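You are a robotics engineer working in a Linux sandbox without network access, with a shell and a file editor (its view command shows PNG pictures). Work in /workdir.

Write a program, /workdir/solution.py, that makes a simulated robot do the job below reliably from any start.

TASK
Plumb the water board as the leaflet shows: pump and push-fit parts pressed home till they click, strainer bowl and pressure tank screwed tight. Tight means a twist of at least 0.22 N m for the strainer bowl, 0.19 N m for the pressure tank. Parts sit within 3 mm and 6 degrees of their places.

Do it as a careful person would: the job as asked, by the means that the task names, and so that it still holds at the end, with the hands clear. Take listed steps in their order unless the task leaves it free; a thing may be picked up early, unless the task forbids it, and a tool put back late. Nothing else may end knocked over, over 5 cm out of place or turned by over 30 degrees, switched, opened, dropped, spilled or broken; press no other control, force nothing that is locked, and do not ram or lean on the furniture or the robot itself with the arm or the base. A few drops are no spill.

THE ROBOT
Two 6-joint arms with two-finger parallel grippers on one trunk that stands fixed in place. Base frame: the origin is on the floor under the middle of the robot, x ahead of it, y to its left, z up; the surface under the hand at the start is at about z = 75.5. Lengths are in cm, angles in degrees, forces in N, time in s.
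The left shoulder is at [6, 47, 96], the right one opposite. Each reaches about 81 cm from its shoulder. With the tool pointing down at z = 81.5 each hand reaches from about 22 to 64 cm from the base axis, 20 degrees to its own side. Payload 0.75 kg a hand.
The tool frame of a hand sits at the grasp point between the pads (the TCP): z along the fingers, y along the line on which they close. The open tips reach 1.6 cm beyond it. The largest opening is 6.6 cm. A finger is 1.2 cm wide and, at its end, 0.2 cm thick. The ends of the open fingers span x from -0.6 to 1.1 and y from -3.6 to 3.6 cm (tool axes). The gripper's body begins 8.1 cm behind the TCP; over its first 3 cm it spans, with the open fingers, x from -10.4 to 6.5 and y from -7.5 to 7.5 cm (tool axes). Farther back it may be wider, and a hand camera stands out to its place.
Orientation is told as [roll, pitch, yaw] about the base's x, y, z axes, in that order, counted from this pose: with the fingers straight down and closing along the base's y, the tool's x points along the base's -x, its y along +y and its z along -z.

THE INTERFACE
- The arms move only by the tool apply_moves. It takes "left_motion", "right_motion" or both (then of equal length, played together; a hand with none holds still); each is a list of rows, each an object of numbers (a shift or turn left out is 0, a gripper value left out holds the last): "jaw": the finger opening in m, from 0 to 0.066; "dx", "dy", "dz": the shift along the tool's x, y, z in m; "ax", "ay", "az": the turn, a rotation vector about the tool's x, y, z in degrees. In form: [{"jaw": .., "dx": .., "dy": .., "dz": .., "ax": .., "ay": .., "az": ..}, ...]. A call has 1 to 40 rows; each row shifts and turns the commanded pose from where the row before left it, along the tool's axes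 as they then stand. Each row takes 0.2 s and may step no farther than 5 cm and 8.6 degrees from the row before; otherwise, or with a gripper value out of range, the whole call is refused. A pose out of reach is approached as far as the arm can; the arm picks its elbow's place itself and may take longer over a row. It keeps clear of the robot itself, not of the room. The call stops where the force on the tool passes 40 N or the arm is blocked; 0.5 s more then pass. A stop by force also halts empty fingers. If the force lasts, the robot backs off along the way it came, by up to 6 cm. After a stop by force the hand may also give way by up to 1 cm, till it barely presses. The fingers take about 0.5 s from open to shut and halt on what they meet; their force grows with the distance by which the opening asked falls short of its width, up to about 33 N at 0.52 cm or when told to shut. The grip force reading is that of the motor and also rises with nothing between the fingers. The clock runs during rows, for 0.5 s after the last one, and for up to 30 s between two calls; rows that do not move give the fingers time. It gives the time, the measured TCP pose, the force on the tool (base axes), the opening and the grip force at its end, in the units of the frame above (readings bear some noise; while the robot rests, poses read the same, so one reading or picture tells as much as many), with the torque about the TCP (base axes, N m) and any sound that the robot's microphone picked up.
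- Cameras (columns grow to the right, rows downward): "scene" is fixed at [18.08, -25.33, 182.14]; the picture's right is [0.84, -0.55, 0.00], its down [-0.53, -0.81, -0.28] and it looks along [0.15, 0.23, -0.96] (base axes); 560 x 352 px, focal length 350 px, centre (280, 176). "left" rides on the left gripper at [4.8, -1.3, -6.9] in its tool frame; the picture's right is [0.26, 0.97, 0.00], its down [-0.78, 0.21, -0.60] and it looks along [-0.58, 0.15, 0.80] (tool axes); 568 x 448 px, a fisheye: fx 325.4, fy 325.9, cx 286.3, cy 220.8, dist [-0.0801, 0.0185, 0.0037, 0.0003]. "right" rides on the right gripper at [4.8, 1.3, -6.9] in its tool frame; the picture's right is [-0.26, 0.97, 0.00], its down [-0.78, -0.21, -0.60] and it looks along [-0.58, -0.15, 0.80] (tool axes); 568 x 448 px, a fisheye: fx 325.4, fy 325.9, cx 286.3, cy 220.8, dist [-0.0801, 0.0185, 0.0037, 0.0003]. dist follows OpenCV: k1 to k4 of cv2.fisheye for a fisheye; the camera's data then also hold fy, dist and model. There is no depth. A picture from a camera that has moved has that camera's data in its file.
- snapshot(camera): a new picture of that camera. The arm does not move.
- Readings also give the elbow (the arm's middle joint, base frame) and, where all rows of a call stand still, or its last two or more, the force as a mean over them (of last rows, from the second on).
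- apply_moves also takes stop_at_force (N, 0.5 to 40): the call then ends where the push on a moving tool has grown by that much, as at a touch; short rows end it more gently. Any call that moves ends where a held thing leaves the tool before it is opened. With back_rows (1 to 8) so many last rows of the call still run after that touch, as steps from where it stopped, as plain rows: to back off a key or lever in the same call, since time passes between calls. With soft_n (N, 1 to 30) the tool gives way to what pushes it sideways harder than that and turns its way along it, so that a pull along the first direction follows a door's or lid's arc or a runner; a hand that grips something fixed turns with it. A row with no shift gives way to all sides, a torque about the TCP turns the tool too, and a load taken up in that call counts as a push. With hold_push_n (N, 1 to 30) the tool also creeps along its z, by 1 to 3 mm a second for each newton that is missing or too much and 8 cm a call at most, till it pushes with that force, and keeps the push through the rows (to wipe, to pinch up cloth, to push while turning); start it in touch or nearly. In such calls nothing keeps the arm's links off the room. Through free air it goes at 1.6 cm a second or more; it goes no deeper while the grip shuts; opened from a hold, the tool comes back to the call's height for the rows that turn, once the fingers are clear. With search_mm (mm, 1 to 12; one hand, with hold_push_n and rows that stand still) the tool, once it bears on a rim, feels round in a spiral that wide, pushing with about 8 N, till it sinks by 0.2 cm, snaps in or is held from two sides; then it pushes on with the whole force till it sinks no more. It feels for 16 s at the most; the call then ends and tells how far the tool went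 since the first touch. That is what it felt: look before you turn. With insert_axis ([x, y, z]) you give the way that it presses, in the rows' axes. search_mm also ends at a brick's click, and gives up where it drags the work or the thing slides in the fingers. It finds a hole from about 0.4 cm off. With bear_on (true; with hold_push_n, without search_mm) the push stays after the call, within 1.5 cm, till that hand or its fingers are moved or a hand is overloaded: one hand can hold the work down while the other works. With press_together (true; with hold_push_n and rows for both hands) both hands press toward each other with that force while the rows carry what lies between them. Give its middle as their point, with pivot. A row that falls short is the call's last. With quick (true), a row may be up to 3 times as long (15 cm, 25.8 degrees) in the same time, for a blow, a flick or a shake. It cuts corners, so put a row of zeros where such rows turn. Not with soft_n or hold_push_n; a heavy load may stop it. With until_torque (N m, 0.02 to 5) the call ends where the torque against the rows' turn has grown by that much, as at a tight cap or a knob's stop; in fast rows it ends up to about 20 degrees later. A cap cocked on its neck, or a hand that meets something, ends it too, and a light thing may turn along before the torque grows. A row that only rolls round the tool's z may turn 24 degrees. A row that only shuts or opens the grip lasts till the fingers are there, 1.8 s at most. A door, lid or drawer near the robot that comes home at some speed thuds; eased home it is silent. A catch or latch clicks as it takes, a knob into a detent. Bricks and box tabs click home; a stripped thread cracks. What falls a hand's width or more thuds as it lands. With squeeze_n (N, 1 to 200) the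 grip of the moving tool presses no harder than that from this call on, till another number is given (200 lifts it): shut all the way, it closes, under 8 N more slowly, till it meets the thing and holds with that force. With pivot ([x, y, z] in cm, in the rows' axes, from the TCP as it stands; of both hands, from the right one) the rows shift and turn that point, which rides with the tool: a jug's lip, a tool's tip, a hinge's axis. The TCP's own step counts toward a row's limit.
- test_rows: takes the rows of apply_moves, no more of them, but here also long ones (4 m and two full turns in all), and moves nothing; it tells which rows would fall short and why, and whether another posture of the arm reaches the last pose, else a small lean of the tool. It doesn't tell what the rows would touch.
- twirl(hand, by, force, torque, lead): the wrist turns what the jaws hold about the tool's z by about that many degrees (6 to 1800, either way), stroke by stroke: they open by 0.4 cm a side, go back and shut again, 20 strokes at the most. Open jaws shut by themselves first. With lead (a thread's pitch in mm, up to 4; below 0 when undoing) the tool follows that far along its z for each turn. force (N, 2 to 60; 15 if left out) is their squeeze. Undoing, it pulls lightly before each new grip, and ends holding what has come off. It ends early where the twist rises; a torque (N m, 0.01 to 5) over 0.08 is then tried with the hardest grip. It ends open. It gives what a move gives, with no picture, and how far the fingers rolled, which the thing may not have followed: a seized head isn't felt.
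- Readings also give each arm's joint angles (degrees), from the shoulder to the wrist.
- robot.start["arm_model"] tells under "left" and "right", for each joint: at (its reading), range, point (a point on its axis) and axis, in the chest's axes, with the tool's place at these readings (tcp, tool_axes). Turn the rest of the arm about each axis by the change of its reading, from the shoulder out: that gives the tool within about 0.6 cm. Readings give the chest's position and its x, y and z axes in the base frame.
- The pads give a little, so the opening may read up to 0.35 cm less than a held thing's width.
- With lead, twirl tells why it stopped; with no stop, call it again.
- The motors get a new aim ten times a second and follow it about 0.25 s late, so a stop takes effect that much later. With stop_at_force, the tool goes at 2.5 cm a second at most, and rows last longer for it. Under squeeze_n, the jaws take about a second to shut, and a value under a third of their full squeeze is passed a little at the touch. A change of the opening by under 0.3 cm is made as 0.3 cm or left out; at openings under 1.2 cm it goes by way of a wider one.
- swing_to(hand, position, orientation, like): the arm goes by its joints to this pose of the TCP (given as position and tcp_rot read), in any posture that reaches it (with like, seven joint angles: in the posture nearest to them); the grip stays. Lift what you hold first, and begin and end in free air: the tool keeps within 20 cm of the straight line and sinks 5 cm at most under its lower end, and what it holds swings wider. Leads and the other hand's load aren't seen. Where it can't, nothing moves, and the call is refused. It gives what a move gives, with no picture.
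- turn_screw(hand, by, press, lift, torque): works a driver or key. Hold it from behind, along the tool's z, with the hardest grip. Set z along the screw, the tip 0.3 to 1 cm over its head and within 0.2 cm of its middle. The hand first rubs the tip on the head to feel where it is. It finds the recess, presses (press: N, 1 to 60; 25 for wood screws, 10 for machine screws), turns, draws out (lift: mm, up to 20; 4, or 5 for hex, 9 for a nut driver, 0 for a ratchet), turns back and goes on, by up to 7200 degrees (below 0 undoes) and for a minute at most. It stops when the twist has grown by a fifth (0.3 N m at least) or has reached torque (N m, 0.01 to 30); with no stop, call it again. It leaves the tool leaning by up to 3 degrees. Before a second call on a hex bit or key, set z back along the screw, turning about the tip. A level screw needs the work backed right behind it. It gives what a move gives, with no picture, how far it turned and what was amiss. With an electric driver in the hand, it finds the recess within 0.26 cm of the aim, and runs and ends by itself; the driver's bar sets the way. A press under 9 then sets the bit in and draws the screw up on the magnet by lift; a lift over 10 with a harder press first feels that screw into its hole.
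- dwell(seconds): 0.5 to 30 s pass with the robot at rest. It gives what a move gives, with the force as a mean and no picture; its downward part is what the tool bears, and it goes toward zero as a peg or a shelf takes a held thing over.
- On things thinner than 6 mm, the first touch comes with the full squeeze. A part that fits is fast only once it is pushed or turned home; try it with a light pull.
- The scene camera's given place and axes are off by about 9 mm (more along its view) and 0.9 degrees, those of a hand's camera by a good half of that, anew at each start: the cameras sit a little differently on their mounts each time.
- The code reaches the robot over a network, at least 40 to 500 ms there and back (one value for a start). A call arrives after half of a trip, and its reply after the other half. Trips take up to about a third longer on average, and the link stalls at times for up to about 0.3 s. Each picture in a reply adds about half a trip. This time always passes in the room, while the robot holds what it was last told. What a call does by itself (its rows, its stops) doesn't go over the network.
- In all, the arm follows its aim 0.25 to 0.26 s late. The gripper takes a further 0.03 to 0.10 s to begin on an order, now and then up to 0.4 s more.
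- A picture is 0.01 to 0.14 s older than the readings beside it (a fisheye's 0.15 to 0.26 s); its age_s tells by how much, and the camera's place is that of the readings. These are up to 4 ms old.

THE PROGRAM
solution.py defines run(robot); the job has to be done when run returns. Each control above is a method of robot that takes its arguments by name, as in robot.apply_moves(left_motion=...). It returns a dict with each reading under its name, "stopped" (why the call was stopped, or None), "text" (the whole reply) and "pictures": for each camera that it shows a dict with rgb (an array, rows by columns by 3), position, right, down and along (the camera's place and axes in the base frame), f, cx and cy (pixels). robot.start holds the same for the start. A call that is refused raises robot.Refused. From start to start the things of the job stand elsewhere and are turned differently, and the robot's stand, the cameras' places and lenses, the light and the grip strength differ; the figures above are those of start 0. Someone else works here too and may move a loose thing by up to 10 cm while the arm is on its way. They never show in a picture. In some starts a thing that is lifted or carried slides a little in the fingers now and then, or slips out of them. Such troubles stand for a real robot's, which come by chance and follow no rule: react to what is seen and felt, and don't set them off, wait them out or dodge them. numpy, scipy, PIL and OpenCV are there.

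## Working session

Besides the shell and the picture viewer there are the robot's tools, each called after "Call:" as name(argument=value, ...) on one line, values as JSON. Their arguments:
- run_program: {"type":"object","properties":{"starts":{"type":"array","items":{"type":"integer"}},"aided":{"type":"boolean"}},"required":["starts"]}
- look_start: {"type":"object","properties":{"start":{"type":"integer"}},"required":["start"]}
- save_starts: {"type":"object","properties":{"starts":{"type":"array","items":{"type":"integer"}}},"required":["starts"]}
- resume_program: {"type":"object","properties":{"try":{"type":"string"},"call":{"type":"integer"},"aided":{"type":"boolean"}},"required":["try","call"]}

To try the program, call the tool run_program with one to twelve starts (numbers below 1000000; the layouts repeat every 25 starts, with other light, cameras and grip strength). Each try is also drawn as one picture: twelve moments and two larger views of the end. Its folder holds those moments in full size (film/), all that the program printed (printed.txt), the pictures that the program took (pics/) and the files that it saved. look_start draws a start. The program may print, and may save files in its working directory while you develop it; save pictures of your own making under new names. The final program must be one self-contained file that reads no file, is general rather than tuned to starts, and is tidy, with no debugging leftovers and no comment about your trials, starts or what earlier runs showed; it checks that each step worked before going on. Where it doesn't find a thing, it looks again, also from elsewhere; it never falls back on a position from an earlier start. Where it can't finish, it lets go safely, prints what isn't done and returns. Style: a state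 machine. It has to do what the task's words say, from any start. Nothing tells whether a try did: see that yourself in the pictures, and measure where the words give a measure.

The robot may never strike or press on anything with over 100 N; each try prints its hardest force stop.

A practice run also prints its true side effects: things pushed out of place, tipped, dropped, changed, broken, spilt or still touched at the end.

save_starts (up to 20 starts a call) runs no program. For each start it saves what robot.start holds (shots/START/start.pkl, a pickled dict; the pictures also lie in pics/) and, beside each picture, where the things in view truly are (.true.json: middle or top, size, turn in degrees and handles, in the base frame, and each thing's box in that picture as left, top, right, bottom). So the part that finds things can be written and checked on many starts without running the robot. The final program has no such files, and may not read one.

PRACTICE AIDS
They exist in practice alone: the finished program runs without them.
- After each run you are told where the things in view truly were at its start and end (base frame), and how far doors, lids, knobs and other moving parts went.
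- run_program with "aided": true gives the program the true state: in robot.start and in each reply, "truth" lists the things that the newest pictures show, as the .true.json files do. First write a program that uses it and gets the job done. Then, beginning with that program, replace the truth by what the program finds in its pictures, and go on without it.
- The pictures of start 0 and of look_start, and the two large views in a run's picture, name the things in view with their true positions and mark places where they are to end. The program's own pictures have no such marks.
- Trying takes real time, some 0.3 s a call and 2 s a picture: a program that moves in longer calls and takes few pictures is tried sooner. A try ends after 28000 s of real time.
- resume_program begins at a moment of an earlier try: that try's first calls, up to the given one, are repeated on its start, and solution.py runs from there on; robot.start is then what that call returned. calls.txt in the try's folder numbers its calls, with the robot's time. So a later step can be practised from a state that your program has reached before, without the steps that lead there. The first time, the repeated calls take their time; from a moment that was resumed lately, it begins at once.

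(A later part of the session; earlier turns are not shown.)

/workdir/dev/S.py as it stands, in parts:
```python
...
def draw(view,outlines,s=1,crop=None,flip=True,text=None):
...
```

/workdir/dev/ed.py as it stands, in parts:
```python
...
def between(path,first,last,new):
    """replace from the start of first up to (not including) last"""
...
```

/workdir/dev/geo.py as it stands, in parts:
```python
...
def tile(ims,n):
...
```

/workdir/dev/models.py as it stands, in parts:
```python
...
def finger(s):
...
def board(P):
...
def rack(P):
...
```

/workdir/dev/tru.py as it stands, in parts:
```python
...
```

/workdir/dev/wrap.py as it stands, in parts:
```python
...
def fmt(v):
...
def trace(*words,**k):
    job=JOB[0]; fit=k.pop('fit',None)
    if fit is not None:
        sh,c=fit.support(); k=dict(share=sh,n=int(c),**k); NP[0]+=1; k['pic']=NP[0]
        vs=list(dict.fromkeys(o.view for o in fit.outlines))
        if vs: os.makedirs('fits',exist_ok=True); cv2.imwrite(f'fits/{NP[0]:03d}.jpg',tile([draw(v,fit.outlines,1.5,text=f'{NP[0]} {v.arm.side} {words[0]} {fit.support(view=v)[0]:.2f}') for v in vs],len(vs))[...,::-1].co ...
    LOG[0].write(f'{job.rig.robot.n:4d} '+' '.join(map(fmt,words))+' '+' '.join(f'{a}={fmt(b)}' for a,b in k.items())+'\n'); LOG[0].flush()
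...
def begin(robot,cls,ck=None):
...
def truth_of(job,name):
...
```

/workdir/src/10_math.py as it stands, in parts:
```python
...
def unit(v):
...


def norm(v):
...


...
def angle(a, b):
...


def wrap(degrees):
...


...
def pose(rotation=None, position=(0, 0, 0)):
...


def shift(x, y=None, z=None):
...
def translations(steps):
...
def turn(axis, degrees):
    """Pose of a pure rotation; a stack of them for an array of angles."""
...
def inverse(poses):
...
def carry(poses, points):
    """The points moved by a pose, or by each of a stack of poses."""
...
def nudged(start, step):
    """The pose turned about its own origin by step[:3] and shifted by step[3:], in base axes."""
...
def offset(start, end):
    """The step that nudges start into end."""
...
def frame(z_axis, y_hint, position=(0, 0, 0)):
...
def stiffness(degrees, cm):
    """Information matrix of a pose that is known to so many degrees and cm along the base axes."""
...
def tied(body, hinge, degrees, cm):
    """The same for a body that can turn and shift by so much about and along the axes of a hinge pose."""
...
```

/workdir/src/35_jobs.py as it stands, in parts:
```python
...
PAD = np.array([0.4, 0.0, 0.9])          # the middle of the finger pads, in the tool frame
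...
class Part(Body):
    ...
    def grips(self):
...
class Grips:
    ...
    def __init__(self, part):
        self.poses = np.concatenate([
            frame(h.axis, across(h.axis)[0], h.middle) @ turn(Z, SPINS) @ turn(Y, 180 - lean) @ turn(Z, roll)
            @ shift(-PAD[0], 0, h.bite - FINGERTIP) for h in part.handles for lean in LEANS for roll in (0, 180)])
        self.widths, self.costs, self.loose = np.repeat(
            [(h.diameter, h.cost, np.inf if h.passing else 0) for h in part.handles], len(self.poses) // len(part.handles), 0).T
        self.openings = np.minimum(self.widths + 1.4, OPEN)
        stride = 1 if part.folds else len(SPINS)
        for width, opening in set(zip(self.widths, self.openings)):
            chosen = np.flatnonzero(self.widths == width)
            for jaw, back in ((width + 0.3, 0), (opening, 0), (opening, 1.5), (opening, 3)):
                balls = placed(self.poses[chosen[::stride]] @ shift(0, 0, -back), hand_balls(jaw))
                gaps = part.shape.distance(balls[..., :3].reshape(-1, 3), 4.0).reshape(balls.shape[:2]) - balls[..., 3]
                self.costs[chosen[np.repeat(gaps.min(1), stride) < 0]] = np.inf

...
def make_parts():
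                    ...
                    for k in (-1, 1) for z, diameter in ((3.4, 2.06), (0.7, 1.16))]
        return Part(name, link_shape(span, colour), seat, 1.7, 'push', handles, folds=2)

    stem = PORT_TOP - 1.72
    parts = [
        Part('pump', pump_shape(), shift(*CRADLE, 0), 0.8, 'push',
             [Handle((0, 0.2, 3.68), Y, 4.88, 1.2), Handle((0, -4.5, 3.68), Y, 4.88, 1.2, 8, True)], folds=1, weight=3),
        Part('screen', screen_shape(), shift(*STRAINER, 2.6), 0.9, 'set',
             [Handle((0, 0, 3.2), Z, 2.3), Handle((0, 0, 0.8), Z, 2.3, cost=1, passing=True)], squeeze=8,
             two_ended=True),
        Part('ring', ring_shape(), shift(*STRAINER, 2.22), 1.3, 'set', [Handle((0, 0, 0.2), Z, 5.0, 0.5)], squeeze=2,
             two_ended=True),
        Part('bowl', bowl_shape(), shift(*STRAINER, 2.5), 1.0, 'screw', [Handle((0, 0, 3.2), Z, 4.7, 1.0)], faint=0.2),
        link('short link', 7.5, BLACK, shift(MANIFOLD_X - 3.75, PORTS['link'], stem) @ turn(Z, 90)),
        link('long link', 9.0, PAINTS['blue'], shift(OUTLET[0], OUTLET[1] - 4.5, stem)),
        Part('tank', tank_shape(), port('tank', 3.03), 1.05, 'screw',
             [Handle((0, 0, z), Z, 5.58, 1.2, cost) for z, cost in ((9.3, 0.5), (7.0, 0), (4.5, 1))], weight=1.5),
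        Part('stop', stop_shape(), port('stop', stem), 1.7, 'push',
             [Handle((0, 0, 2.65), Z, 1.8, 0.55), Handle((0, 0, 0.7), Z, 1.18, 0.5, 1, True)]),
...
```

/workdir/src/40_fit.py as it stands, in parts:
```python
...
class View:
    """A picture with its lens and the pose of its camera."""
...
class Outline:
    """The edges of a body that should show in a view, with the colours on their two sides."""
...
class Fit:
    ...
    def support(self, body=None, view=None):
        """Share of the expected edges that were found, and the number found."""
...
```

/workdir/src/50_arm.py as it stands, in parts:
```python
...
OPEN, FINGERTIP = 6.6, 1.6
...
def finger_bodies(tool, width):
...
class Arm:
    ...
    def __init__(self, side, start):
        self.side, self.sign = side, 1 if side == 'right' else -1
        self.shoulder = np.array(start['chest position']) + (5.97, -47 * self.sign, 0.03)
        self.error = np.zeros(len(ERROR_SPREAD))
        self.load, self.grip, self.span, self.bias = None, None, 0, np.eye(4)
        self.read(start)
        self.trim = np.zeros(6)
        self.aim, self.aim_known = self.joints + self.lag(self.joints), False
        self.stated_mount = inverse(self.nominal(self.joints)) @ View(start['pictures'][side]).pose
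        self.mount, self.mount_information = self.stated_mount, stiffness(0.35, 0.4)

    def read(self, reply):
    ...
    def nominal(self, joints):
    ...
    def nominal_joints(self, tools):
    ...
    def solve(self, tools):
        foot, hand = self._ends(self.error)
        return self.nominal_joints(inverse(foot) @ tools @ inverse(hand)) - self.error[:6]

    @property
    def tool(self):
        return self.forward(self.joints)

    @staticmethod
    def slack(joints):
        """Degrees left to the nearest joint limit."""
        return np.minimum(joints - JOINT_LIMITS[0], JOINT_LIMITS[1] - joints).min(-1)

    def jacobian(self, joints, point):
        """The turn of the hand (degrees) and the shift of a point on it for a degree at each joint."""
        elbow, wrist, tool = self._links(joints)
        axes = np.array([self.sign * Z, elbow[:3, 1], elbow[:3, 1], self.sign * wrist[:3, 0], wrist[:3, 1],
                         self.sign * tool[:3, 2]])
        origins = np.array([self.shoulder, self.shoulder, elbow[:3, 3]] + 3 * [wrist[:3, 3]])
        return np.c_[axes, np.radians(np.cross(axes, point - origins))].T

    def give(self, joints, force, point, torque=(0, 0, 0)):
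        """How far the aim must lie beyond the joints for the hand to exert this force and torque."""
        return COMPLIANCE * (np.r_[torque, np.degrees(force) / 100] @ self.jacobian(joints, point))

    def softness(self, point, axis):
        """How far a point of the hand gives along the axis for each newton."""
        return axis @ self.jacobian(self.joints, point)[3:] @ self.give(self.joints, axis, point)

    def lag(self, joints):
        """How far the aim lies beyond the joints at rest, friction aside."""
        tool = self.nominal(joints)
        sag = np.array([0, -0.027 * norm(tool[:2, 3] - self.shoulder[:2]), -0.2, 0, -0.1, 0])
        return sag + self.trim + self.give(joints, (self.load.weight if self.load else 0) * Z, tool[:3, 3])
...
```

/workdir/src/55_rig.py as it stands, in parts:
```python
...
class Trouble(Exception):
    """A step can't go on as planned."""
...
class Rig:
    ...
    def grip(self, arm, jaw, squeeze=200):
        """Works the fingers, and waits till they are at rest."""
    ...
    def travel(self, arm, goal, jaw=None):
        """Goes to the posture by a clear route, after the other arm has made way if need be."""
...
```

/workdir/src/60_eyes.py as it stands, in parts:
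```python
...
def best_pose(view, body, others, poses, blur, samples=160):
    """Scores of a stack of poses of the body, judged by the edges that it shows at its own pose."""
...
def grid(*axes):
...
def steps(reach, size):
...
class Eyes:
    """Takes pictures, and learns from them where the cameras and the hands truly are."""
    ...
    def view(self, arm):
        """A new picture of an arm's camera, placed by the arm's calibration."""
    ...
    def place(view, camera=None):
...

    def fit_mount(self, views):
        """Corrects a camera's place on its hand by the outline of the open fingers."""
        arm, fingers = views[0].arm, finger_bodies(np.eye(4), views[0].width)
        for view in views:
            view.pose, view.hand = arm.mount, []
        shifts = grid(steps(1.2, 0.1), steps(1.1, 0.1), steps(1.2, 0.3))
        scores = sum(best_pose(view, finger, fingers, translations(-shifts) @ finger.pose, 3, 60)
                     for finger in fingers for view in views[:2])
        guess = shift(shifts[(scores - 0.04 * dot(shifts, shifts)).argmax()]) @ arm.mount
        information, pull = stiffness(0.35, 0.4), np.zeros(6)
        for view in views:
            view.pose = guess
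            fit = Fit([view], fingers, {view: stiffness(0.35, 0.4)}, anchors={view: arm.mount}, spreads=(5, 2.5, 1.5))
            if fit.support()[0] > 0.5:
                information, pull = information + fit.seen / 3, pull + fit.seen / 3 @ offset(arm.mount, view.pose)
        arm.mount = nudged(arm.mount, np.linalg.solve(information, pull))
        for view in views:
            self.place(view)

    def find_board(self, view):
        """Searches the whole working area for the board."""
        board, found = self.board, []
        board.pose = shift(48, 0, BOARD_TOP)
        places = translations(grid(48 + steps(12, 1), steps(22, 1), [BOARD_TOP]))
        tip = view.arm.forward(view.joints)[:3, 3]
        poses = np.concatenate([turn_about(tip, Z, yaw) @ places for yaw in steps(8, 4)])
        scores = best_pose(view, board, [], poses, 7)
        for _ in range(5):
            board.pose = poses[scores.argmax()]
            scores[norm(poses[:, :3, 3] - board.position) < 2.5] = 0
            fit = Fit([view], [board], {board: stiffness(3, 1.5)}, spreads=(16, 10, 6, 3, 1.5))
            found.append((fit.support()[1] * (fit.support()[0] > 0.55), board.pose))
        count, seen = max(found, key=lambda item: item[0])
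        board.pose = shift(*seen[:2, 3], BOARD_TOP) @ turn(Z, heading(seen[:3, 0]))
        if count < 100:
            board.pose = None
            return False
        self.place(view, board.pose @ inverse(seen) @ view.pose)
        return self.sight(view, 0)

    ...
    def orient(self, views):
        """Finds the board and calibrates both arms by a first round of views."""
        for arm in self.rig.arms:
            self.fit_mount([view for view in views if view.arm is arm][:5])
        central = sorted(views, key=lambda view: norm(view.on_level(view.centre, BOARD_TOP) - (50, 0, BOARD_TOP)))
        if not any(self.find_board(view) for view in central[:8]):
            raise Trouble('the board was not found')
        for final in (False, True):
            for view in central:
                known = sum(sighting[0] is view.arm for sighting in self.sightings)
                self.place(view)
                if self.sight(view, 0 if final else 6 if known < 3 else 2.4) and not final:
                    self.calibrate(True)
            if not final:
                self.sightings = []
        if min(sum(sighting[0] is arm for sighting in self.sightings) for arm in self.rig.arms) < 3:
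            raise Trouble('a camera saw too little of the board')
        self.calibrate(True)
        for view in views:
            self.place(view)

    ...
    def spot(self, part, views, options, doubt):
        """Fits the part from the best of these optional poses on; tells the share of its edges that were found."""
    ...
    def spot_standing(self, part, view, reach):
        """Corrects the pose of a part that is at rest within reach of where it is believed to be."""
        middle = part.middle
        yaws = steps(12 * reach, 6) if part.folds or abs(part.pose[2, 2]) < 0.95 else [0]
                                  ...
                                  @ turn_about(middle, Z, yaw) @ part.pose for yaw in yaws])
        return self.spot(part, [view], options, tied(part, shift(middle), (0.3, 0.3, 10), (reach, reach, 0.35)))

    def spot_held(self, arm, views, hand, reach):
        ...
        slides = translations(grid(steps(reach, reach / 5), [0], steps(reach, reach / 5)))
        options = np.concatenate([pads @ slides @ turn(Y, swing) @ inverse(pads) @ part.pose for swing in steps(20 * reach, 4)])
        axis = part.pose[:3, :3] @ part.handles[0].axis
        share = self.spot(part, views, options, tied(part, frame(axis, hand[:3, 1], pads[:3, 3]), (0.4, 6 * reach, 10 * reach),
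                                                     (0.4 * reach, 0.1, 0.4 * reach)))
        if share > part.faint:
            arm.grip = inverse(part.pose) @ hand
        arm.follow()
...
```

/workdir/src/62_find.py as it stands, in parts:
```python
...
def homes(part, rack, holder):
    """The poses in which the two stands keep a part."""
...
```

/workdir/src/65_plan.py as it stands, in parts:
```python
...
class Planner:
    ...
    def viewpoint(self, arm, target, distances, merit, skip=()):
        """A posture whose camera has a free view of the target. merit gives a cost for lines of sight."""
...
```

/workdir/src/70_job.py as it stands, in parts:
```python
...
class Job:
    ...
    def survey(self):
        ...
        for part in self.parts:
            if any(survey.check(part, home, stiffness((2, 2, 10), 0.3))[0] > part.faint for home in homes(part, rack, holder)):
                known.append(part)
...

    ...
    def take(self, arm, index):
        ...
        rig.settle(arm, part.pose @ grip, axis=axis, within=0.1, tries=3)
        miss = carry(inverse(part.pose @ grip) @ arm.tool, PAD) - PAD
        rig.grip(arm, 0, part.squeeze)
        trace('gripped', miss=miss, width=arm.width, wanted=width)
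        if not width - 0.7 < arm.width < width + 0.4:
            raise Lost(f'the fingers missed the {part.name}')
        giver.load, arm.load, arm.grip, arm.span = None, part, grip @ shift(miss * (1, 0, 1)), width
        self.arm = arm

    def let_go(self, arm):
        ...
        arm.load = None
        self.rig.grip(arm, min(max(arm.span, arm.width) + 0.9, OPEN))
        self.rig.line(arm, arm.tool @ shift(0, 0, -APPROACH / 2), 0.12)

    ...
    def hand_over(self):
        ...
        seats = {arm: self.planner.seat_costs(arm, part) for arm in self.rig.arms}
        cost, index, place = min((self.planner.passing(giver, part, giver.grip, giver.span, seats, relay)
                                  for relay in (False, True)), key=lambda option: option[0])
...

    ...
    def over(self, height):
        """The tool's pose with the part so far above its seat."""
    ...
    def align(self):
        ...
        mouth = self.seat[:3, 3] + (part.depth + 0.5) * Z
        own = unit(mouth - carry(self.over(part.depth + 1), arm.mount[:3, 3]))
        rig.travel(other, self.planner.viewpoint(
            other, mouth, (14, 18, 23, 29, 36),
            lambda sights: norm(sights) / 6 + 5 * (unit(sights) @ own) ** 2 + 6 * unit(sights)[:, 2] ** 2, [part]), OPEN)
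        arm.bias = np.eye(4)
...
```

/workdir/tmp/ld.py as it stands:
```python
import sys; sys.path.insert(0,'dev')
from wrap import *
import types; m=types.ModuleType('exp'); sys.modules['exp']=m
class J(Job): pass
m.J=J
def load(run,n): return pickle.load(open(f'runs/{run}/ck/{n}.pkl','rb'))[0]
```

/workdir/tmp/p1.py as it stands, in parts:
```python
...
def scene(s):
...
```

View /workdir/tmp/a.png

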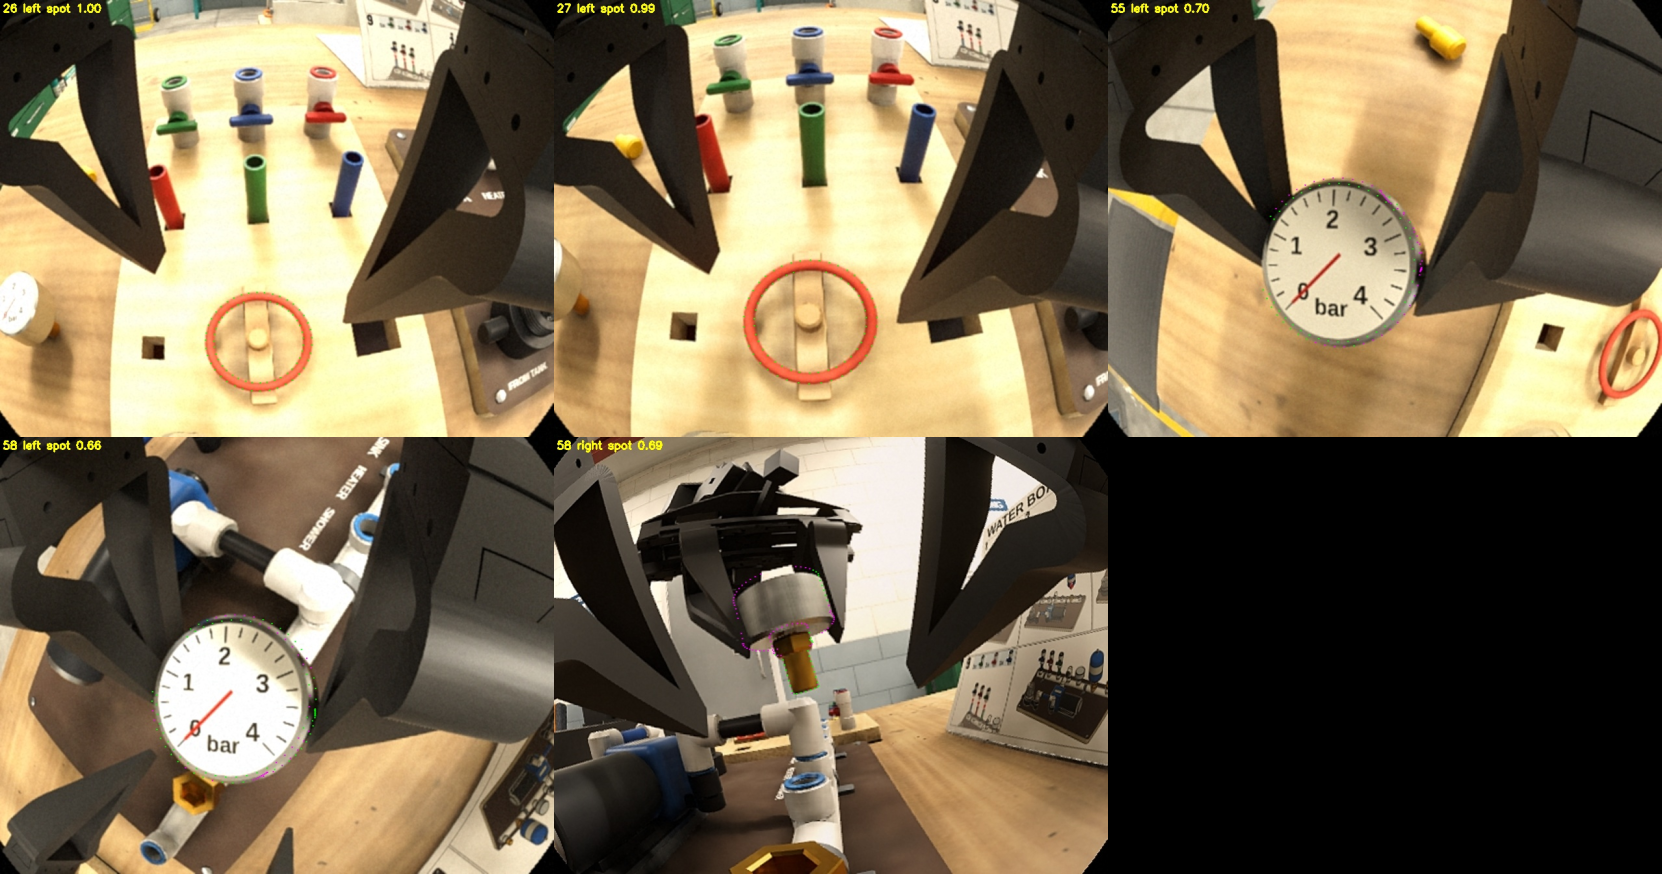

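```bash
cd /workdir && sed -n 12,24p src/35_jobs.py && python3 - <<'E'
import json,glob
T=json.load(open(glob.glob('shots/0/pics/*scene.true.json')[0]))
for t in T: print(t['name'],t['size'])
E
```

```text
    """A loose part.

    seat is its place in the board's frame, depth how far it sinks into that place, and joint how it
    is fixed there. folds tells how often it looks the same in a full turn about its z; 0 means round.
    """

    def __init__(self, name, shape, seat, depth, joint, handles, folds=0, squeeze=200, weight=0.2, two_ended=False,
                 faint=0.4):
        super().__init__(name, shape)
        self.seat, self.depth, self.joint, self.handles = seat, depth, joint, handles
        self.folds, self.squeeze, self.weight, self.two_ended = folds, squeeze, weight, two_ended
        self.faint, self.fitted = faint, False
Traceback (most recent call last):
  File "<stdin>", line 3, in <module>
TypeError: string indices must be integers, not 'str'
```

```bash
cd /workdir && python3 - <<'E'
import sys; sys.path.insert(0,'dev'); from ed import *
sub('35_jobs.py',"self.faint, self.fitted = faint, False","self.faint, self.fitted, self.leans = faint, False, False")
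sub('60_eyes.py',"        return self.spot(part, [view], options, tied(part, shift(middle), (0.3, 0.3, 10), (reach, reach, 0.35)))",
"        tilt = 3 if part.leans else 0.3\n        return self.spot(part, [view], options, tied(part, shift(middle), (tilt, tilt, 10), (reach, reach, 0.35)))")
sub('60_eyes.py',"""        options = np.concatenate([pads @ slides @ turn(Y, swing) @ inverse(pads) @ part.pose for swing in steps(20 * reach, 4)])
        axis = part.pose[:3, :3] @ part.handles[0].axis
        share = self.spot(part, views, options, tied(part, frame(axis, hand[:3, 1], pads[:3, 3]), (0.4, 6 * reach, 10 * reach),
                                                     (0.4 * reach, 0.1, 0.4 * reach)))
""","""        options = np.concatenate([pads @ slides @ turn(Y, swung) @ inverse(pads) @ part.pose for swung in steps(20 * reach, 4)])
        hinge = frame(part.pose[:3, :3] @ arm.handle.axis, hand[:3, 1], pads[:3, 3])
        share = self.spot(part, views, options, tied(part, hinge, (0.8, 6 * reach, 10 * reach), (0.4 * reach, 0.1, 0.4 * reach)))
""")
sub('50_arm.py',"self.load, self.grip, self.span, self.bias = None, None, 0, np.eye(4)","self.load, self.grip, self.handle, self.bias = None, None, None, np.eye(4)")
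sub('35_jobs.py',"        self.openings = np.minimum","        self.handles = [h for h in part.handles for _ in range(len(self.poses) // len(part.handles))]\n        self.openings = np.minimum")
sub('70_job.py',"stiffness((2, 2, 10), 0.3)","stiffness((0.3, 0.3, 10), 0.3)")
sub('70_job.py',"""        miss = carry(inverse(part.pose @ grip) @ arm.tool, PAD) - PAD
        rig.grip(arm, 0, part.squeeze)
""","""        handle, miss = part.grips.handles[index], offset(grip @ shift(PAD), inverse(part.pose) @ arm.tool @ shift(PAD))
        rig.grip(arm, *part.pinch)
""")
sub('70_job.py',"""        giver.load, arm.load, arm.grip, arm.span = None, part, grip @ shift(miss * (1, 0, 1)), width
""","""        closing, square = grip[:3, 1], np.cross(grip[:3, 1], handle.axis)
        miss -= np.r_[square * (miss[:3] @ square), closing * (miss[3:] @ closing)]
        giver.load, arm.load, arm.handle, arm.grip = None, part, handle, nudged(grip @ shift(PAD), miss) @ shift(-PAD)
""")
sub('70_job.py',"max(arm.span, arm.width) + 0.9","max(arm.handle.diameter, arm.width) + 0.9")
sub('70_job.py',"giver.grip, giver.span, seats","giver.grip, giver.handle.diameter, seats")
sub('35_jobs.py',"folds=0, squeeze=200, weight","folds=0, pinch=(0, 200), weight")
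sub('35_jobs.py',"self.folds, self.squeeze, self.weight, self.two_ended = folds, squeeze, weight, two_ended","self.folds, self.pinch, self.weight, self.two_ended = folds, pinch, weight, two_ended")
sub('35_jobs.py',"squeeze=8,","pinch=(0, 8),")
sub('35_jobs.py',"5.0, 0.5)], squeeze=2,","5.0, 0.45)], pinch=(4.85, 200),")
sub('70_job.py',"""        own = unit(mouth - carry(self.over(part.depth + 1), arm.mount[:3, 3]))
""","""        closing = self.over(0)[:3, 1]
""")
sub('70_job.py',"norm(sights) / 6 + 5 * (unit(sights) @ own) ** 2 + 6 * unit(sights)[:, 2] ** 2","norm(sights) / 6 - 4 * (unit(sights) @ closing) ** 2 + 4 * unit(sights)[:, 2] ** 2")
sub('/workdir/dev/wrap.py',"        sh,c=fit.support(); k=dict(share=sh,n=int(c),**k); NP[0]+=1; k['pic']=NP[0]\n","""        sh,c=fit.support(); k=dict(share=sh,n=int(c),**k); NP[0]+=1; k['pic']=NP[0]
        if words[0]=='spot' and job.rig.robot.truth: k['err']=versus(job,fit.things[0])
""")
open('dev/wrap.py','a').write('''def versus(job,part):
    out=[]
    for t in job.rig.robot.truth or []:
        if part.name.split()[-1] in t['name']:
            c=carry(part.pose,{'pump':(0,.45,0)}.get(part.name,(-.75*('valve' in part.name),0,0))+t['size'][2]/2*Z)
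            out.append((norm(c-t['centre']),fmt(c-t['centre'])+f" tilt {angle(part.pose[:3,2],Z):.1f}/{t['tilt']}"))
    return min(out)[1] if out else '-'
''')
import json,glob
T=json.load(open(glob.glob('shots/0/pics/*scene.true.json')[0]))['things']
for t in T: print(t['name'],t['size'],end='; ')
import sys; sys.path.insert(0,'tmp')
from ld import *
j=load('024_start0',236)
for a in j.rig.arms: print(a.side,offset(a.stated_mount,a.mount),a.error)
print(j.board.pose)
E
grep "^13[5-9]\|^14[01]\|^24[0-6]" runs/024_start0/moves.txt | cut -c1-120
```

```text
sealing ring [5.0, 5.0, 0.4]; strainer screen [2.4, 2.4, 4.0]; water pump [15.6, 11.2, 6.4]; strainer bowl [5.2, 5.2, 4.8]; long link pipe [11.1, 2.1, 5.1]; short link pipe [2.1, 9.6, 5.1]; pressure tank [5.6, 5.6, 13.4]; pressure gauge [4.2, 4.2, 4.7]; blanking stop [1.8, 1.8, 3.3]; riser pipe [1.2, 1.2, 6.2]; riser pipe [1.2, 1.2, 6.2]; riser pipe [1.2, 1.2, 6.2]; blue-handled stop valve [3.0, 3.5, 5.6]; red-handled stop valve [3.0, 3.5, 5.6]; green-handled stop valve [3.0, 3.5, 5.6]; parts board [17.0, 31.0, 3.8]; left [ 0.02  0.04  0.86 -0.62 -0.26 -0.08] [-0.02 -0.24 -0.52  1.54  1.54 -0.43 -0.02  0.15  0.35 -0.04  0.25  0.08 -0.17  0.01 -0.01 -0.06]
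right [-0.01 -0.03  0.27  0.11 -0.64  0.2 ] [-0.1  -0.15 -0.13 -0.58  1.76 -2.25  0.02 -0.15  0.07 -0.02  0.29  0.01 -0.18  0.01  0.06  0.01]
[[ 1.    0.01  0.   42.66]
 [-0.01  1.    0.   -0.33]
 [ 0.    0.    1.   75.5 ]
 [ 0.    0.    0.    1.  ]]
135 left 2 t181.8 [38.82, 32.96, 80.1] F[1.5, -0.7, 5.1] T[0.19, 0.29, 0.01] w6.39 g0.0 None {"left joints allow a turn 
136 left 1 t182.5 [38.69, 33.09, 80.01] F[-8.9, 3.0, 1.7] T[-0.13, -0.29, 0.03] w6.39 g0.0 None {"left joints allow a tu
137 left 4 t183.9 [38.52, 33.0, 79.22] F[2.5, -1.3, 5.2] T[0.21, 0.26, -0.01] w6.39 g0.1 None {"left joints allow a turn
138 left 3 t185.1 [38.57, 33.01, 78.38] F[1.4, -0.5, 5.2] T[0.19, 0.3, -0.1] w6.39 g0.1 None {"left joints allow a turn 
139 left 2 t186.1 [38.68, 33.03, 77.78] F[1.5, -1.5, 16.3] T[0.58, 0.29, 0.13] w6.36 g0.2 None {"left joints allow a tur
140 left 1 t186.9 [38.68, 33.02, 77.77] F[-0.1, -0.4, 17.2] T[0.7, 0.3, 0.14] w6.39 g0.0 None {"left joints allow a turn
141 left 1 t187.6 [38.69, 33.02, 77.77] F[-2.8, 0.0, 21.3] T[0.85, 0.35, 0.2] w6.39 g0.1 None {"left joints allow a turn
241 left 3 t316.1 [40.59, 47.95, 78.54] F[3.7, 0.8, 4.5] T[0.03, 0.31, 0.02] w5.58 g0.0 None {"left joints allow a turn 
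242 left 3 t317.4 [40.09, 47.95, 77.89] F[3.0, 0.6, 4.0] T[0.05, 0.35, -0.03] w5.58 g0.1 None {"left joints allow a turn
243 left 3 t318.8 [39.58, 47.93, 76.98] F[3.1, 0.9, 4.4] T[0.08, 0.35, -0.05] w5.58 g0.0 None {"left joints allow a turn
244 left 2 t319.7 [39.49, 47.84, 77.13] F[-11.6, 0.7, 3.3] T[0.04, -0.35, -0.06] w5.58 g0.0 None {"left joints allow a t
245 left 2 t320.9 [39.52, 47.79, 77.13] F[-9.3, 0.1, 3.3] T[-0.05, -0.03, 0.03] w4.02 g32.6 None {"left joints allow a t
246 left 15 t324.5 [39.56, 47.7, 81.18] F[-0.3, 0.4, -8.1] T[0.06, -0.34, -0.03] w4.02 g33.1 None {"left joints allow a 
```

```bash
cd /workdir && cat > dev/exp.py <<'E'
from wrap import *
class J(Job): pass
def run(robot):
    job,state=begin(robot,J,('024_start0',130)); rig=job.rig; a=rig.left
    for x in rig.arms: x.read(robot.start)
    ring=job.parts[2]; rack=[b for b in rig.bodies if b.name=='rack'][0]
    v=job.eyes.view(a); print('tool',a.tool[:3].ravel(),'rack',rack.position,'ring',ring.position)
    for b in (ring,rack):
        job.eyes.spot(b,[v],b.pose[None],stiffness(2,.5)); print(b.name,b.position,b.pose[:3,2],carry(inverse(b.pose)@a.tool,[(.4,3.2,1.6),(.4,-3.2,1.6)]).ravel())
    print(truth_of(job,'ring'))
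    o=rig.right
    rig.travel(o,job.planner.viewpoint(o,ring.position+Z,(14,18,23,29,36),lambda s:norm(s)/6+6*unit(s)[:,2]**2,[ring,rack]),OPEN)
    v=job.eyes.view(o); job.eyes.spot(ring,[v],ring.pose[None],stiffness(2,.5))
E
```

```text
(no output)
```

Call:
resume_program(try="024_start0", call=141, aided=true)

```text
start 0: the program ran to its end; ended at 190 s after 3 calls; force stops 0; side effects: water board a is still touched; picture: runs/029_start0/film.png
truly, at the start (base frame, cm): sealing ring middle [38.0, 33.0, 77.2], turned -90.0 degrees; strainer screen middle [46.2, 22.2, 76.0], turned -139.0 degrees; water pump middle [32.1, -33.2, 77.2], turned -70.0 degrees; strainer bowl middle [31.0, 36.5, 78.6], turned -90.0 degrees; long link pipe middle [49.1, -37.1, 77.0], turned -83.0 degrees; short link pipe middle [57.7, -31.5, 77.0], turned -83.0 degrees; pressure tank middle [64.8, -24.3, 76.8], turned -35.0 degrees; pressure gauge middle [39.3, 47.3, 76.4], turned -74.0 degrees; blanking stop middle [53.1, 48.1, 74.9], turned 56.0 degrees; riser pipe middle [46.0, 27.3, 77.5], turned -90.0 degrees; riser pipe middle [46.0, 37.7, 77.5], turned -90.0 degrees; riser pipe middle [46.0, 32.5, 77.5], turned -90.0 degrees; blue-handled stop valve middle [53.3, 32.5, 79.0], turned -90.0 degrees; red-handled stop valve middle [53.3, 27.3, 79.0], turned -90.0 degrees; green-handled stop valve middle [53.3, 37.7, 79.0], turned -90.0 degrees; parts board middle [42.5, 32.5, 75.9], turned -90.0 degrees
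truly, at the end (base frame, cm): sealing ring middle [38.0, 33.0, 77.2], turned -90.0 degrees; strainer screen middle [36.0, 16.0, 80.2], turned -99.0 degrees; water pump middle [38.5, -3.3, 78.8], turned -90.0 degrees; strainer bowl middle [31.0, 36.5, 78.6], turned -90.0 degrees; long link pipe middle [49.1, -37.1, 77.0], turned -83.0 degrees; short link pipe middle [57.7, -31.5, 77.0], turned -83.0 degrees; pressure tank middle [64.8, -24.3, 76.8], turned -35.0 degrees; pressure gauge middle [39.3, 47.3, 76.4], turned -74.0 degrees; blanking stop middle [53.1, 48.1, 74.9], turned 56.0 degrees; riser pipe middle [46.0, 27.3, 77.5], turned -90.0 degrees; riser pipe middle [46.0, 37.7, 77.5], turned -90.0 degrees; riser pipe middle [46.0, 32.5, 77.5], turned -90.0 degrees; blue-handled stop valve middle [53.4, 32.5, 79.0], turned -90.0 degrees; red-handled stop valve middle [53.4, 27.3, 79.0], turned -90.0 degrees; green-handled stop valve middle [53.4, 37.7, 79.0], turned -90.0 degrees; parts board middle [42.5, 32.5, 75.9], turned -90.0 degrees
tool [-0.95  0.32 -0.   38.4   0.32  0.95  0.   32.9   0.   -0.   -1.   78.4 ] rack [42.23 32.31 76.22] ring [37.81 32.86 76.69]
ring [37.93 33.   76.92] [0.01 0.01 1.  ] [ 1.1   3.06 -0.1  -0.94 -3.01 -0.14]
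rack [42.38 32.48 76.18] [-0.  0.  1.] [-3.37  3.57  0.62 -5.36 -2.51  0.63]
[([38.0, 33.0, 77.2], 0, -90.0)]
```

```bash
cd /workdir && ls runs/029_start0/pics; python3 - <<'E'
import cv2,glob,numpy as np
fs=sorted(glob.glob('runs/029_start0/pics/*.png'))[-2:]
ims=[cv2.imread(f)[::-1,::-1] for f in fs]
cv2.imwrite('tmp/a.png',np.hstack([cv2.resize(ims[0][180:448,100:468],None,fx=2,fy=2,interpolation=cv2.INTER_CUBIC),cv2.resize(ims[1][250:384,170:380],None,fx=4,fy=4,interpolation=cv2.INTER_CUBIC)]))
E
```

```text
166_left.json
166_left.png
168_right.json
168_right.png
```

View /workdir/tmp/a.png

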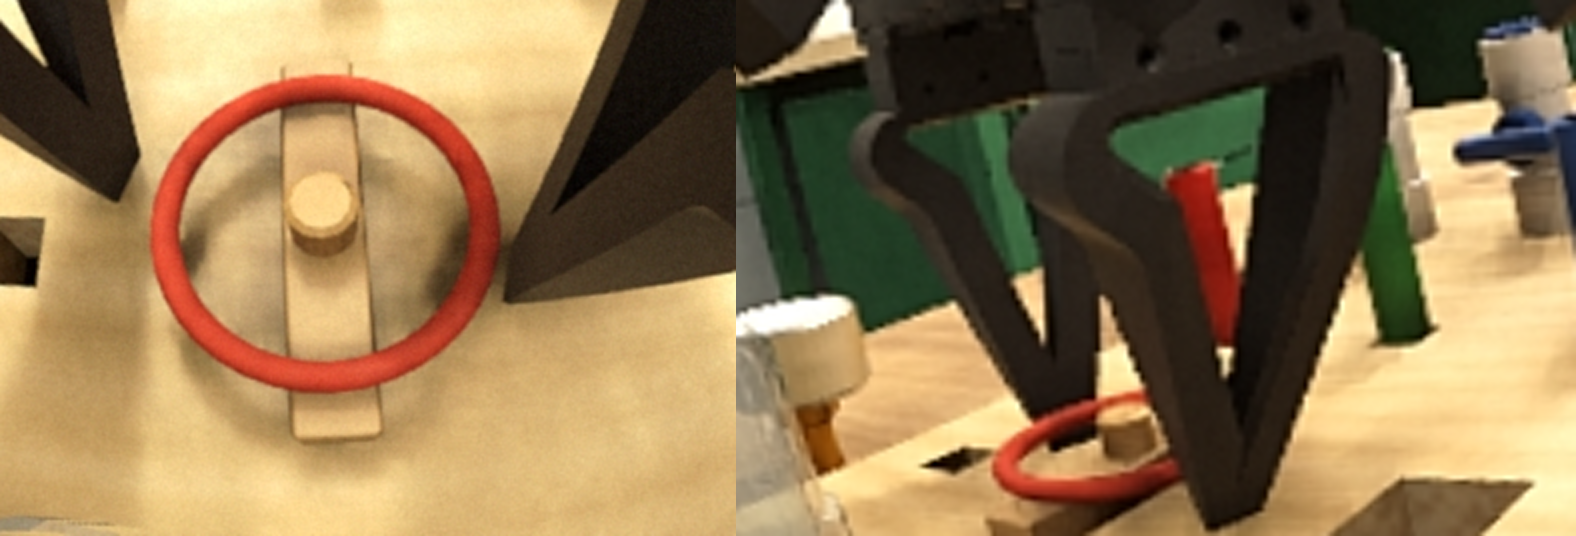

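```bash
cd /workdir && cat > tmp/t9.py <<'E'
import sys; sys.path.insert(0,'tmp')
from ld import *
j=load('024_start0',130)
def pic(f):
    d=json.load(open(f+'.json')); d['rgb']=cv2.imread(f+'.png')[...,::-1]; return View(d)
rack=[b for b in j.rig.bodies if b.name=='rack'][0]; ring=j.parts[2]
rack.pose=shift(42.5,32.5,76.2); ring.pose=shift(38,33,77)
ris=[p for p in j.parts if 'riser' in p.name]
for p in ris: p.pose=homes(p,rack,rack)[0]
ims=[]
for a,f in ((j.rig.left,'166_left'),(j.rig.right,'168_right')):
    v=pic('runs/029_start0/pics/'+f); v.arm=a; v.joints=a.nominal_joints(v.pose@inverse(a.stated_mount)); v.width=6.39 if a.side=='left' else 6.6; v.beside=[]
    print('nominal',a.nominal(v.joints)[:3,3]); j.eyes.place(v); p0=v.pose
    if a.side=='right': v.hand+=finger_bodies(hand,6.39)
    fit=Fit([v],[rack,ring]+ris,{v:stiffness(2,1)},spreads=(12,6,3,1.5)); print(fit.support(),offset(p0,v.pose))
    if a.side=='left':
        hand=v.pose@inverse(a.mount); print('hand',hand[:3,3]); ims.append(draw(v,fit.outlines+[Outline(v,b,[],False) for b in v.hand],3,(np.array([284,130]),130)))
    else:
        v.hand=v.hand[:2]; F=finger_bodies(hand,6.39); o=[Outline(v,b,F,False) for b in F]
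        ims.append(draw(v,fit.outlines+o,6,(np.array([290,110]),65)))
cv2.imwrite('tmp/a.png',np.hstack(ims)[...,::-1])
E
python3 tmp/t9.py
```

```text
nominal [38.7  33.02 77.81]
(np.float64(0.8541749439158727), np.float64(218.86050091808096)) [-0.05  0.23  0.22  0.11 -0.01  0.09]
hand [38.48 32.9  78.48]
nominal [28.88 22.59 85.33]
(np.float64(0.808100001033714), np.float64(144.68900917750804)) [ 0.01 -0.21  0.3   0.23  0.14 -0.02]
```

View /workdir/tmp/a.png

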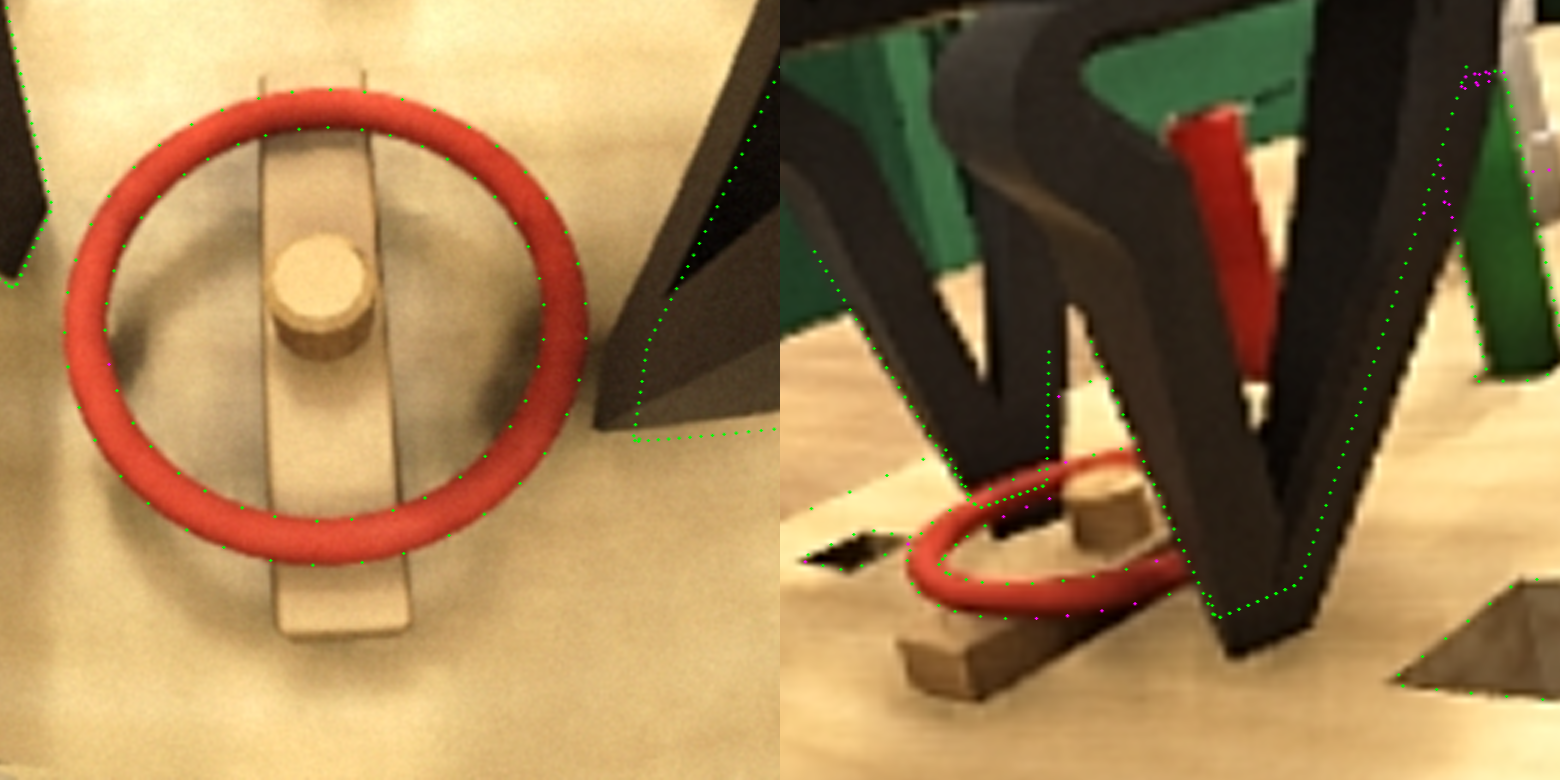

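```bash
cd /workdir && cat > tmp/t10.py <<'E'
import sys; sys.path.insert(0,'dev')
from S import *
ims=[]
for s in (0,3,6,9):
    rig,e,V,T=pickle.load(open(f'tmp/sv{s}.pkl','rb'))
    for a in rig.arms:
        st=np.array([v.rgb.astype(float).mean(-1) for v in V if v.arm is a])
        im=np.percentile(st,75,axis=0); ims.append(cv2.cvtColor(cv2.resize(im.astype(np.uint8),None,fx=.65,fy=.65,interpolation=cv2.INTER_AREA),cv2.COLOR_GRAY2BGR))
        print(s,a.side,[v.width for v in V if v.arm is a][:4],np.percentile(im,[10,30,50,70]))
cv2.imwrite('tmp/a.png',tile(ims,4))
E
python3 tmp/t10.py
```

```text
0 left [6.6, 6.6, 6.6, 6.6] [ 27.42 119.66 180.92 195.08]
0 right [6.6, 6.6, 6.6, 6.6] [ 28.42 134.   155.08 167.5 ]
3 left [6.6, 6.6, 6.6, 6.6] [ 32.92 154.58 175.25 189.42]
3 right [6.6, 6.6, 6.6, 6.6] [ 35.83 145.33 175.17 191.33]
6 left [6.61, 6.61, 6.61, 6.61] [ 33.5  149.42 190.42 202.33]
6 right [6.61, 6.61, 6.61, 6.61] [ 34.   150.25 179.58 193.92]
9 left [6.59, 6.59, 6.59, 6.59] [ 25.17 128.42 153.08 167.42]
9 right [6.59, 6.59, 6.59, 6.59] [ 26.17 115.42 139.33 153.92]
```

View /workdir/tmp/a.png

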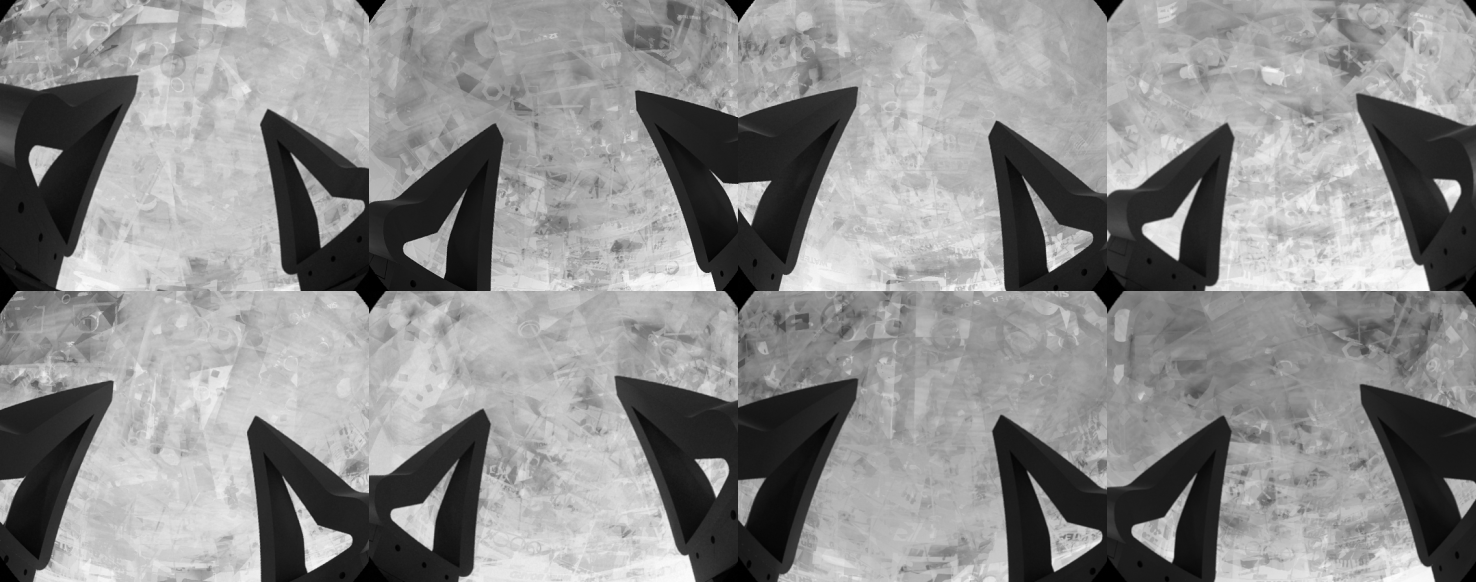

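```bash
cd /workdir && python3 - <<'E'
import sys; sys.path.insert(0,'dev'); from ed import *
between('60_eyes.py','    def fit_mount(','    def find_board(','''    @staticmethod
    def fit_mount(arm, views):
        """Corrects a camera's place on its hand by the outline of the open fingers, which stay dark in all views."""
        light = np.percentile([view.rgb.mean(-1) for view in views], 75, axis=0)
        clear = np.clip((light / np.median(light) - 0.35) / 0.45, 0, 1)[..., None]
        view, fingers = copy.copy(views[0]), finger_bodies(np.eye(4), OPEN)
        view.rgb, view.blurred = clear * WOOD + (1 - clear) * BLACK, {}
        view.pose, view.hand = arm.stated_mount, []
        shifts = translations(grid(steps(1.4, 0.14), steps(1.4, 0.14), steps(1.5, 0.3)))
        scores = sum(best_pose(view, finger, fingers, inverse(shifts) @ finger.pose, 6, 60) for finger in fingers)
        view.pose = shifts[scores.argmax()] @ arm.stated_mount
        fit = Fit([view], fingers, {view: stiffness(0.35, 0.4)}, anchors={view: arm.stated_mount})
        trace('mount', fit=fit, step=offset(arm.stated_mount, view.pose))
        if min(fit.support(finger)[0] for finger in fingers) < 0.6:
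            raise Trouble(f'the {arm.side} camera did not see its fingers')
        arm.mount = view.pose

''')
sub('60_eyes.py',"""            self.fit_mount([view for view in views if view.arm is arm][:5])
""","""            self.fit_mount(arm, [view for view in views if view.arm is arm])
        for view in views:
            self.place(view)
""")
sub('50_arm.py',"        self.mount, self.mount_information = self.stated_mount, stiffness(0.35, 0.4)","        self.mount = self.stated_mount")
E
cat > tmp/t10.py <<'E'
import sys; sys.path.insert(0,'dev')
import S
from S import *
ims=[]
def tr(*w,fit=None,step=None):
    v=fit.outlines[0].view; v.rgb=v.rgb.astype(np.uint8); print([round(fit.support(o.body)[0],2) for o in fit.outlines],step,end=' ')
    ims.append(draw(v,fit.outlines,1)[:350])
S.trace=tr
for s in range(12):
    rig,e,V,T=pickle.load(open(f'tmp/sv{s}.pkl','rb'))
    for a in rig.arms:
        old=a.mount; Eyes.fit_mount(a,[v for v in V if v.arm is a]); print(s,a.side,'change',offset(old,a.mount))
cv2.imwrite('tmp/a.png',tile(ims[:6],3)[...,::-1])
E
python3 tmp/t10.py
```

```text
[np.float64(1.0), np.float64(1.0)] [ 0.12 -0.06  0.12 -0.46 -0.6  -0.64] 0 left change [ 0.06 -0.04 -0.77  0.14 -0.35 -0.57]
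[np.float64(1.0), np.float64(0.99)] [-0.01  0.02  0.32  0.1  -0.65  0.21] 0 right change [ 0.01  0.05 -0.   -0.01 -0.    0.01]
[np.float64(0.99), np.float64(1.0)] [-0.12  0.33 -0.12  0.55  0.22 -0.33] 1 left change [-0.02  0.14  0.01 -0.02  0.    0.02]
[np.float64(1.0), np.float64(1.0)] [-0.74  0.1   0.15 -0.49 -0.24  0.21] 1 right change [-0.12  0.07 -0.08 -0.01 -0.03  0.01]
[np.float64(1.0), np.float64(1.0)] [ 0.3   0.06 -0.64  0.19 -0.21 -0.17] 2 left change [ 0.02  0.09 -0.04 -0.02  0.01  0.04]
[np.float64(1.0), np.float64(1.0)] [-0.03  0.21  0.47  0.04 -0.29  0.16] 2 right change [ 0.05  0.11  0.06 -0.02  0.01  0.01]
[np.float64(1.0), np.float64(1.0)] [ 0.02 -0.16 -0.16 -0.04 -0.05  0.11] 3 left change [-0.01 -0.01 -0.03 -0.    0.    0.03]
[np.float64(1.0), np.float64(1.0)] [ 0.12  0.19 -0.4   0.52 -0.07 -0.43] 3 right change [-0.05  0.09 -0.04 -0.02 -0.02  0.06]
[np.float64(1.0), np.float64(1.0)] [ 0.39  0.09 -0.14  0.47 -0.16 -0.89] 4 left change [ 0.07  0.11  0.03 -0.02  0.02  0.03]
[np.float64(1.0), np.float64(0.99)] [-0.4   0.07 -0.    0.1   0.02  0.55] 4 right change [-0.03  0.09 -0.09 -0.01 -0.02  0.02]
[np.float64(1.0), np.float64(1.0)] [ 0.21  0.59 -0.07 -0.34  0.12  0.31] 5 left change [ 0.02  0.19 -0.05 -0.02 -0.   -0.01]
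[np.float64(1.0), np.float64(1.0)] [-0.05  0.    0.4  -0.1  -0.18 -0.11] 5 right change [ 0.06  0.09  0.08 -0.01  0.02  0.01]
[np.float64(1.0), np.float64(1.0)] [ 0.18  0.09 -0.58  0.01  0.17  0.39] 6 left change [-0.03  0.04 -0.06 -0.02 -0.01  0.04]
[np.float64(1.0), np.float64(1.0)] [-0.12  0.18  0.17  0.12  0.16 -0.37] 6 right change [-0.03  0.03  1.16  0.17  0.41 -0.64]
[np.float64(1.0), np.float64(1.0)] [ 0.62 -0.12 -0.35 -0.76  0.02  0.7 ] 7 left change [ 0.    0.04 -0.02 -0.01  0.    0.02]
[np.float64(1.0), np.float64(0.99)] [ 0.31  0.01 -0.13  0.5  -0.15 -0.75] 7 right change [ 0.01  0.08 -0.01 -0.02 -0.01  0.02]
[np.float64(0.99), np.float64(1.0)] [ 0.07  0.16 -0.4   0.2  -0.09 -0.08] 8 left change [-0.02  0.1  -0.01 -0.03  0.    0.05]
[np.float64(1.0), np.float64(0.99)] [ 0.01  0.19  0.07  0.31 -0.03  0.49] 8 right change [ 0.02  0.1  -0.02 -0.02 -0.    0.03]
[np.float64(1.0), np.float64(1.0)] [ 0.16  0.35 -0.58 -0.2  -0.14  0.47] 9 left change [-0.06  0.15 -0.11 -0.02 -0.02 -0.  ]
[np.float64(1.0), np.float64(0.99)] [ 0.04  0.27 -0.44  0.13 -0.07  0.06] 9 right change [ 0.01  0.11 -0.08 -0.01 -0.01  0.01]
[np.float64(0.99), np.float64(1.0)] [-0.14 -0.03  0.07  0.37  0.27 -0.7 ] 10 left change [-0.02  0.05  0.   -0.02  0.    0.04]
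[np.float64(1.0), np.float64(1.0)] [-0.34  0.25  0.65 -0.51  0.1   1.11] 10 right change [-0.01  0.18 -0.   -0.02 -0.01  0.01]
[np.float64(1.0), np.float64(1.0)] [ 0.16  0.16  0.04  0.05 -0.15 -0.06] 11 left change [ 0.01  0.15  0.05 -0.02  0.01  0.03]
[np.float64(1.0), np.float64(0.99)] [ 0.12  0.1  -0.01 -0.05  0.34  0.57] 11 right change [ 0.05  0.1  -0.02 -0.01 -0.    0.02]
```

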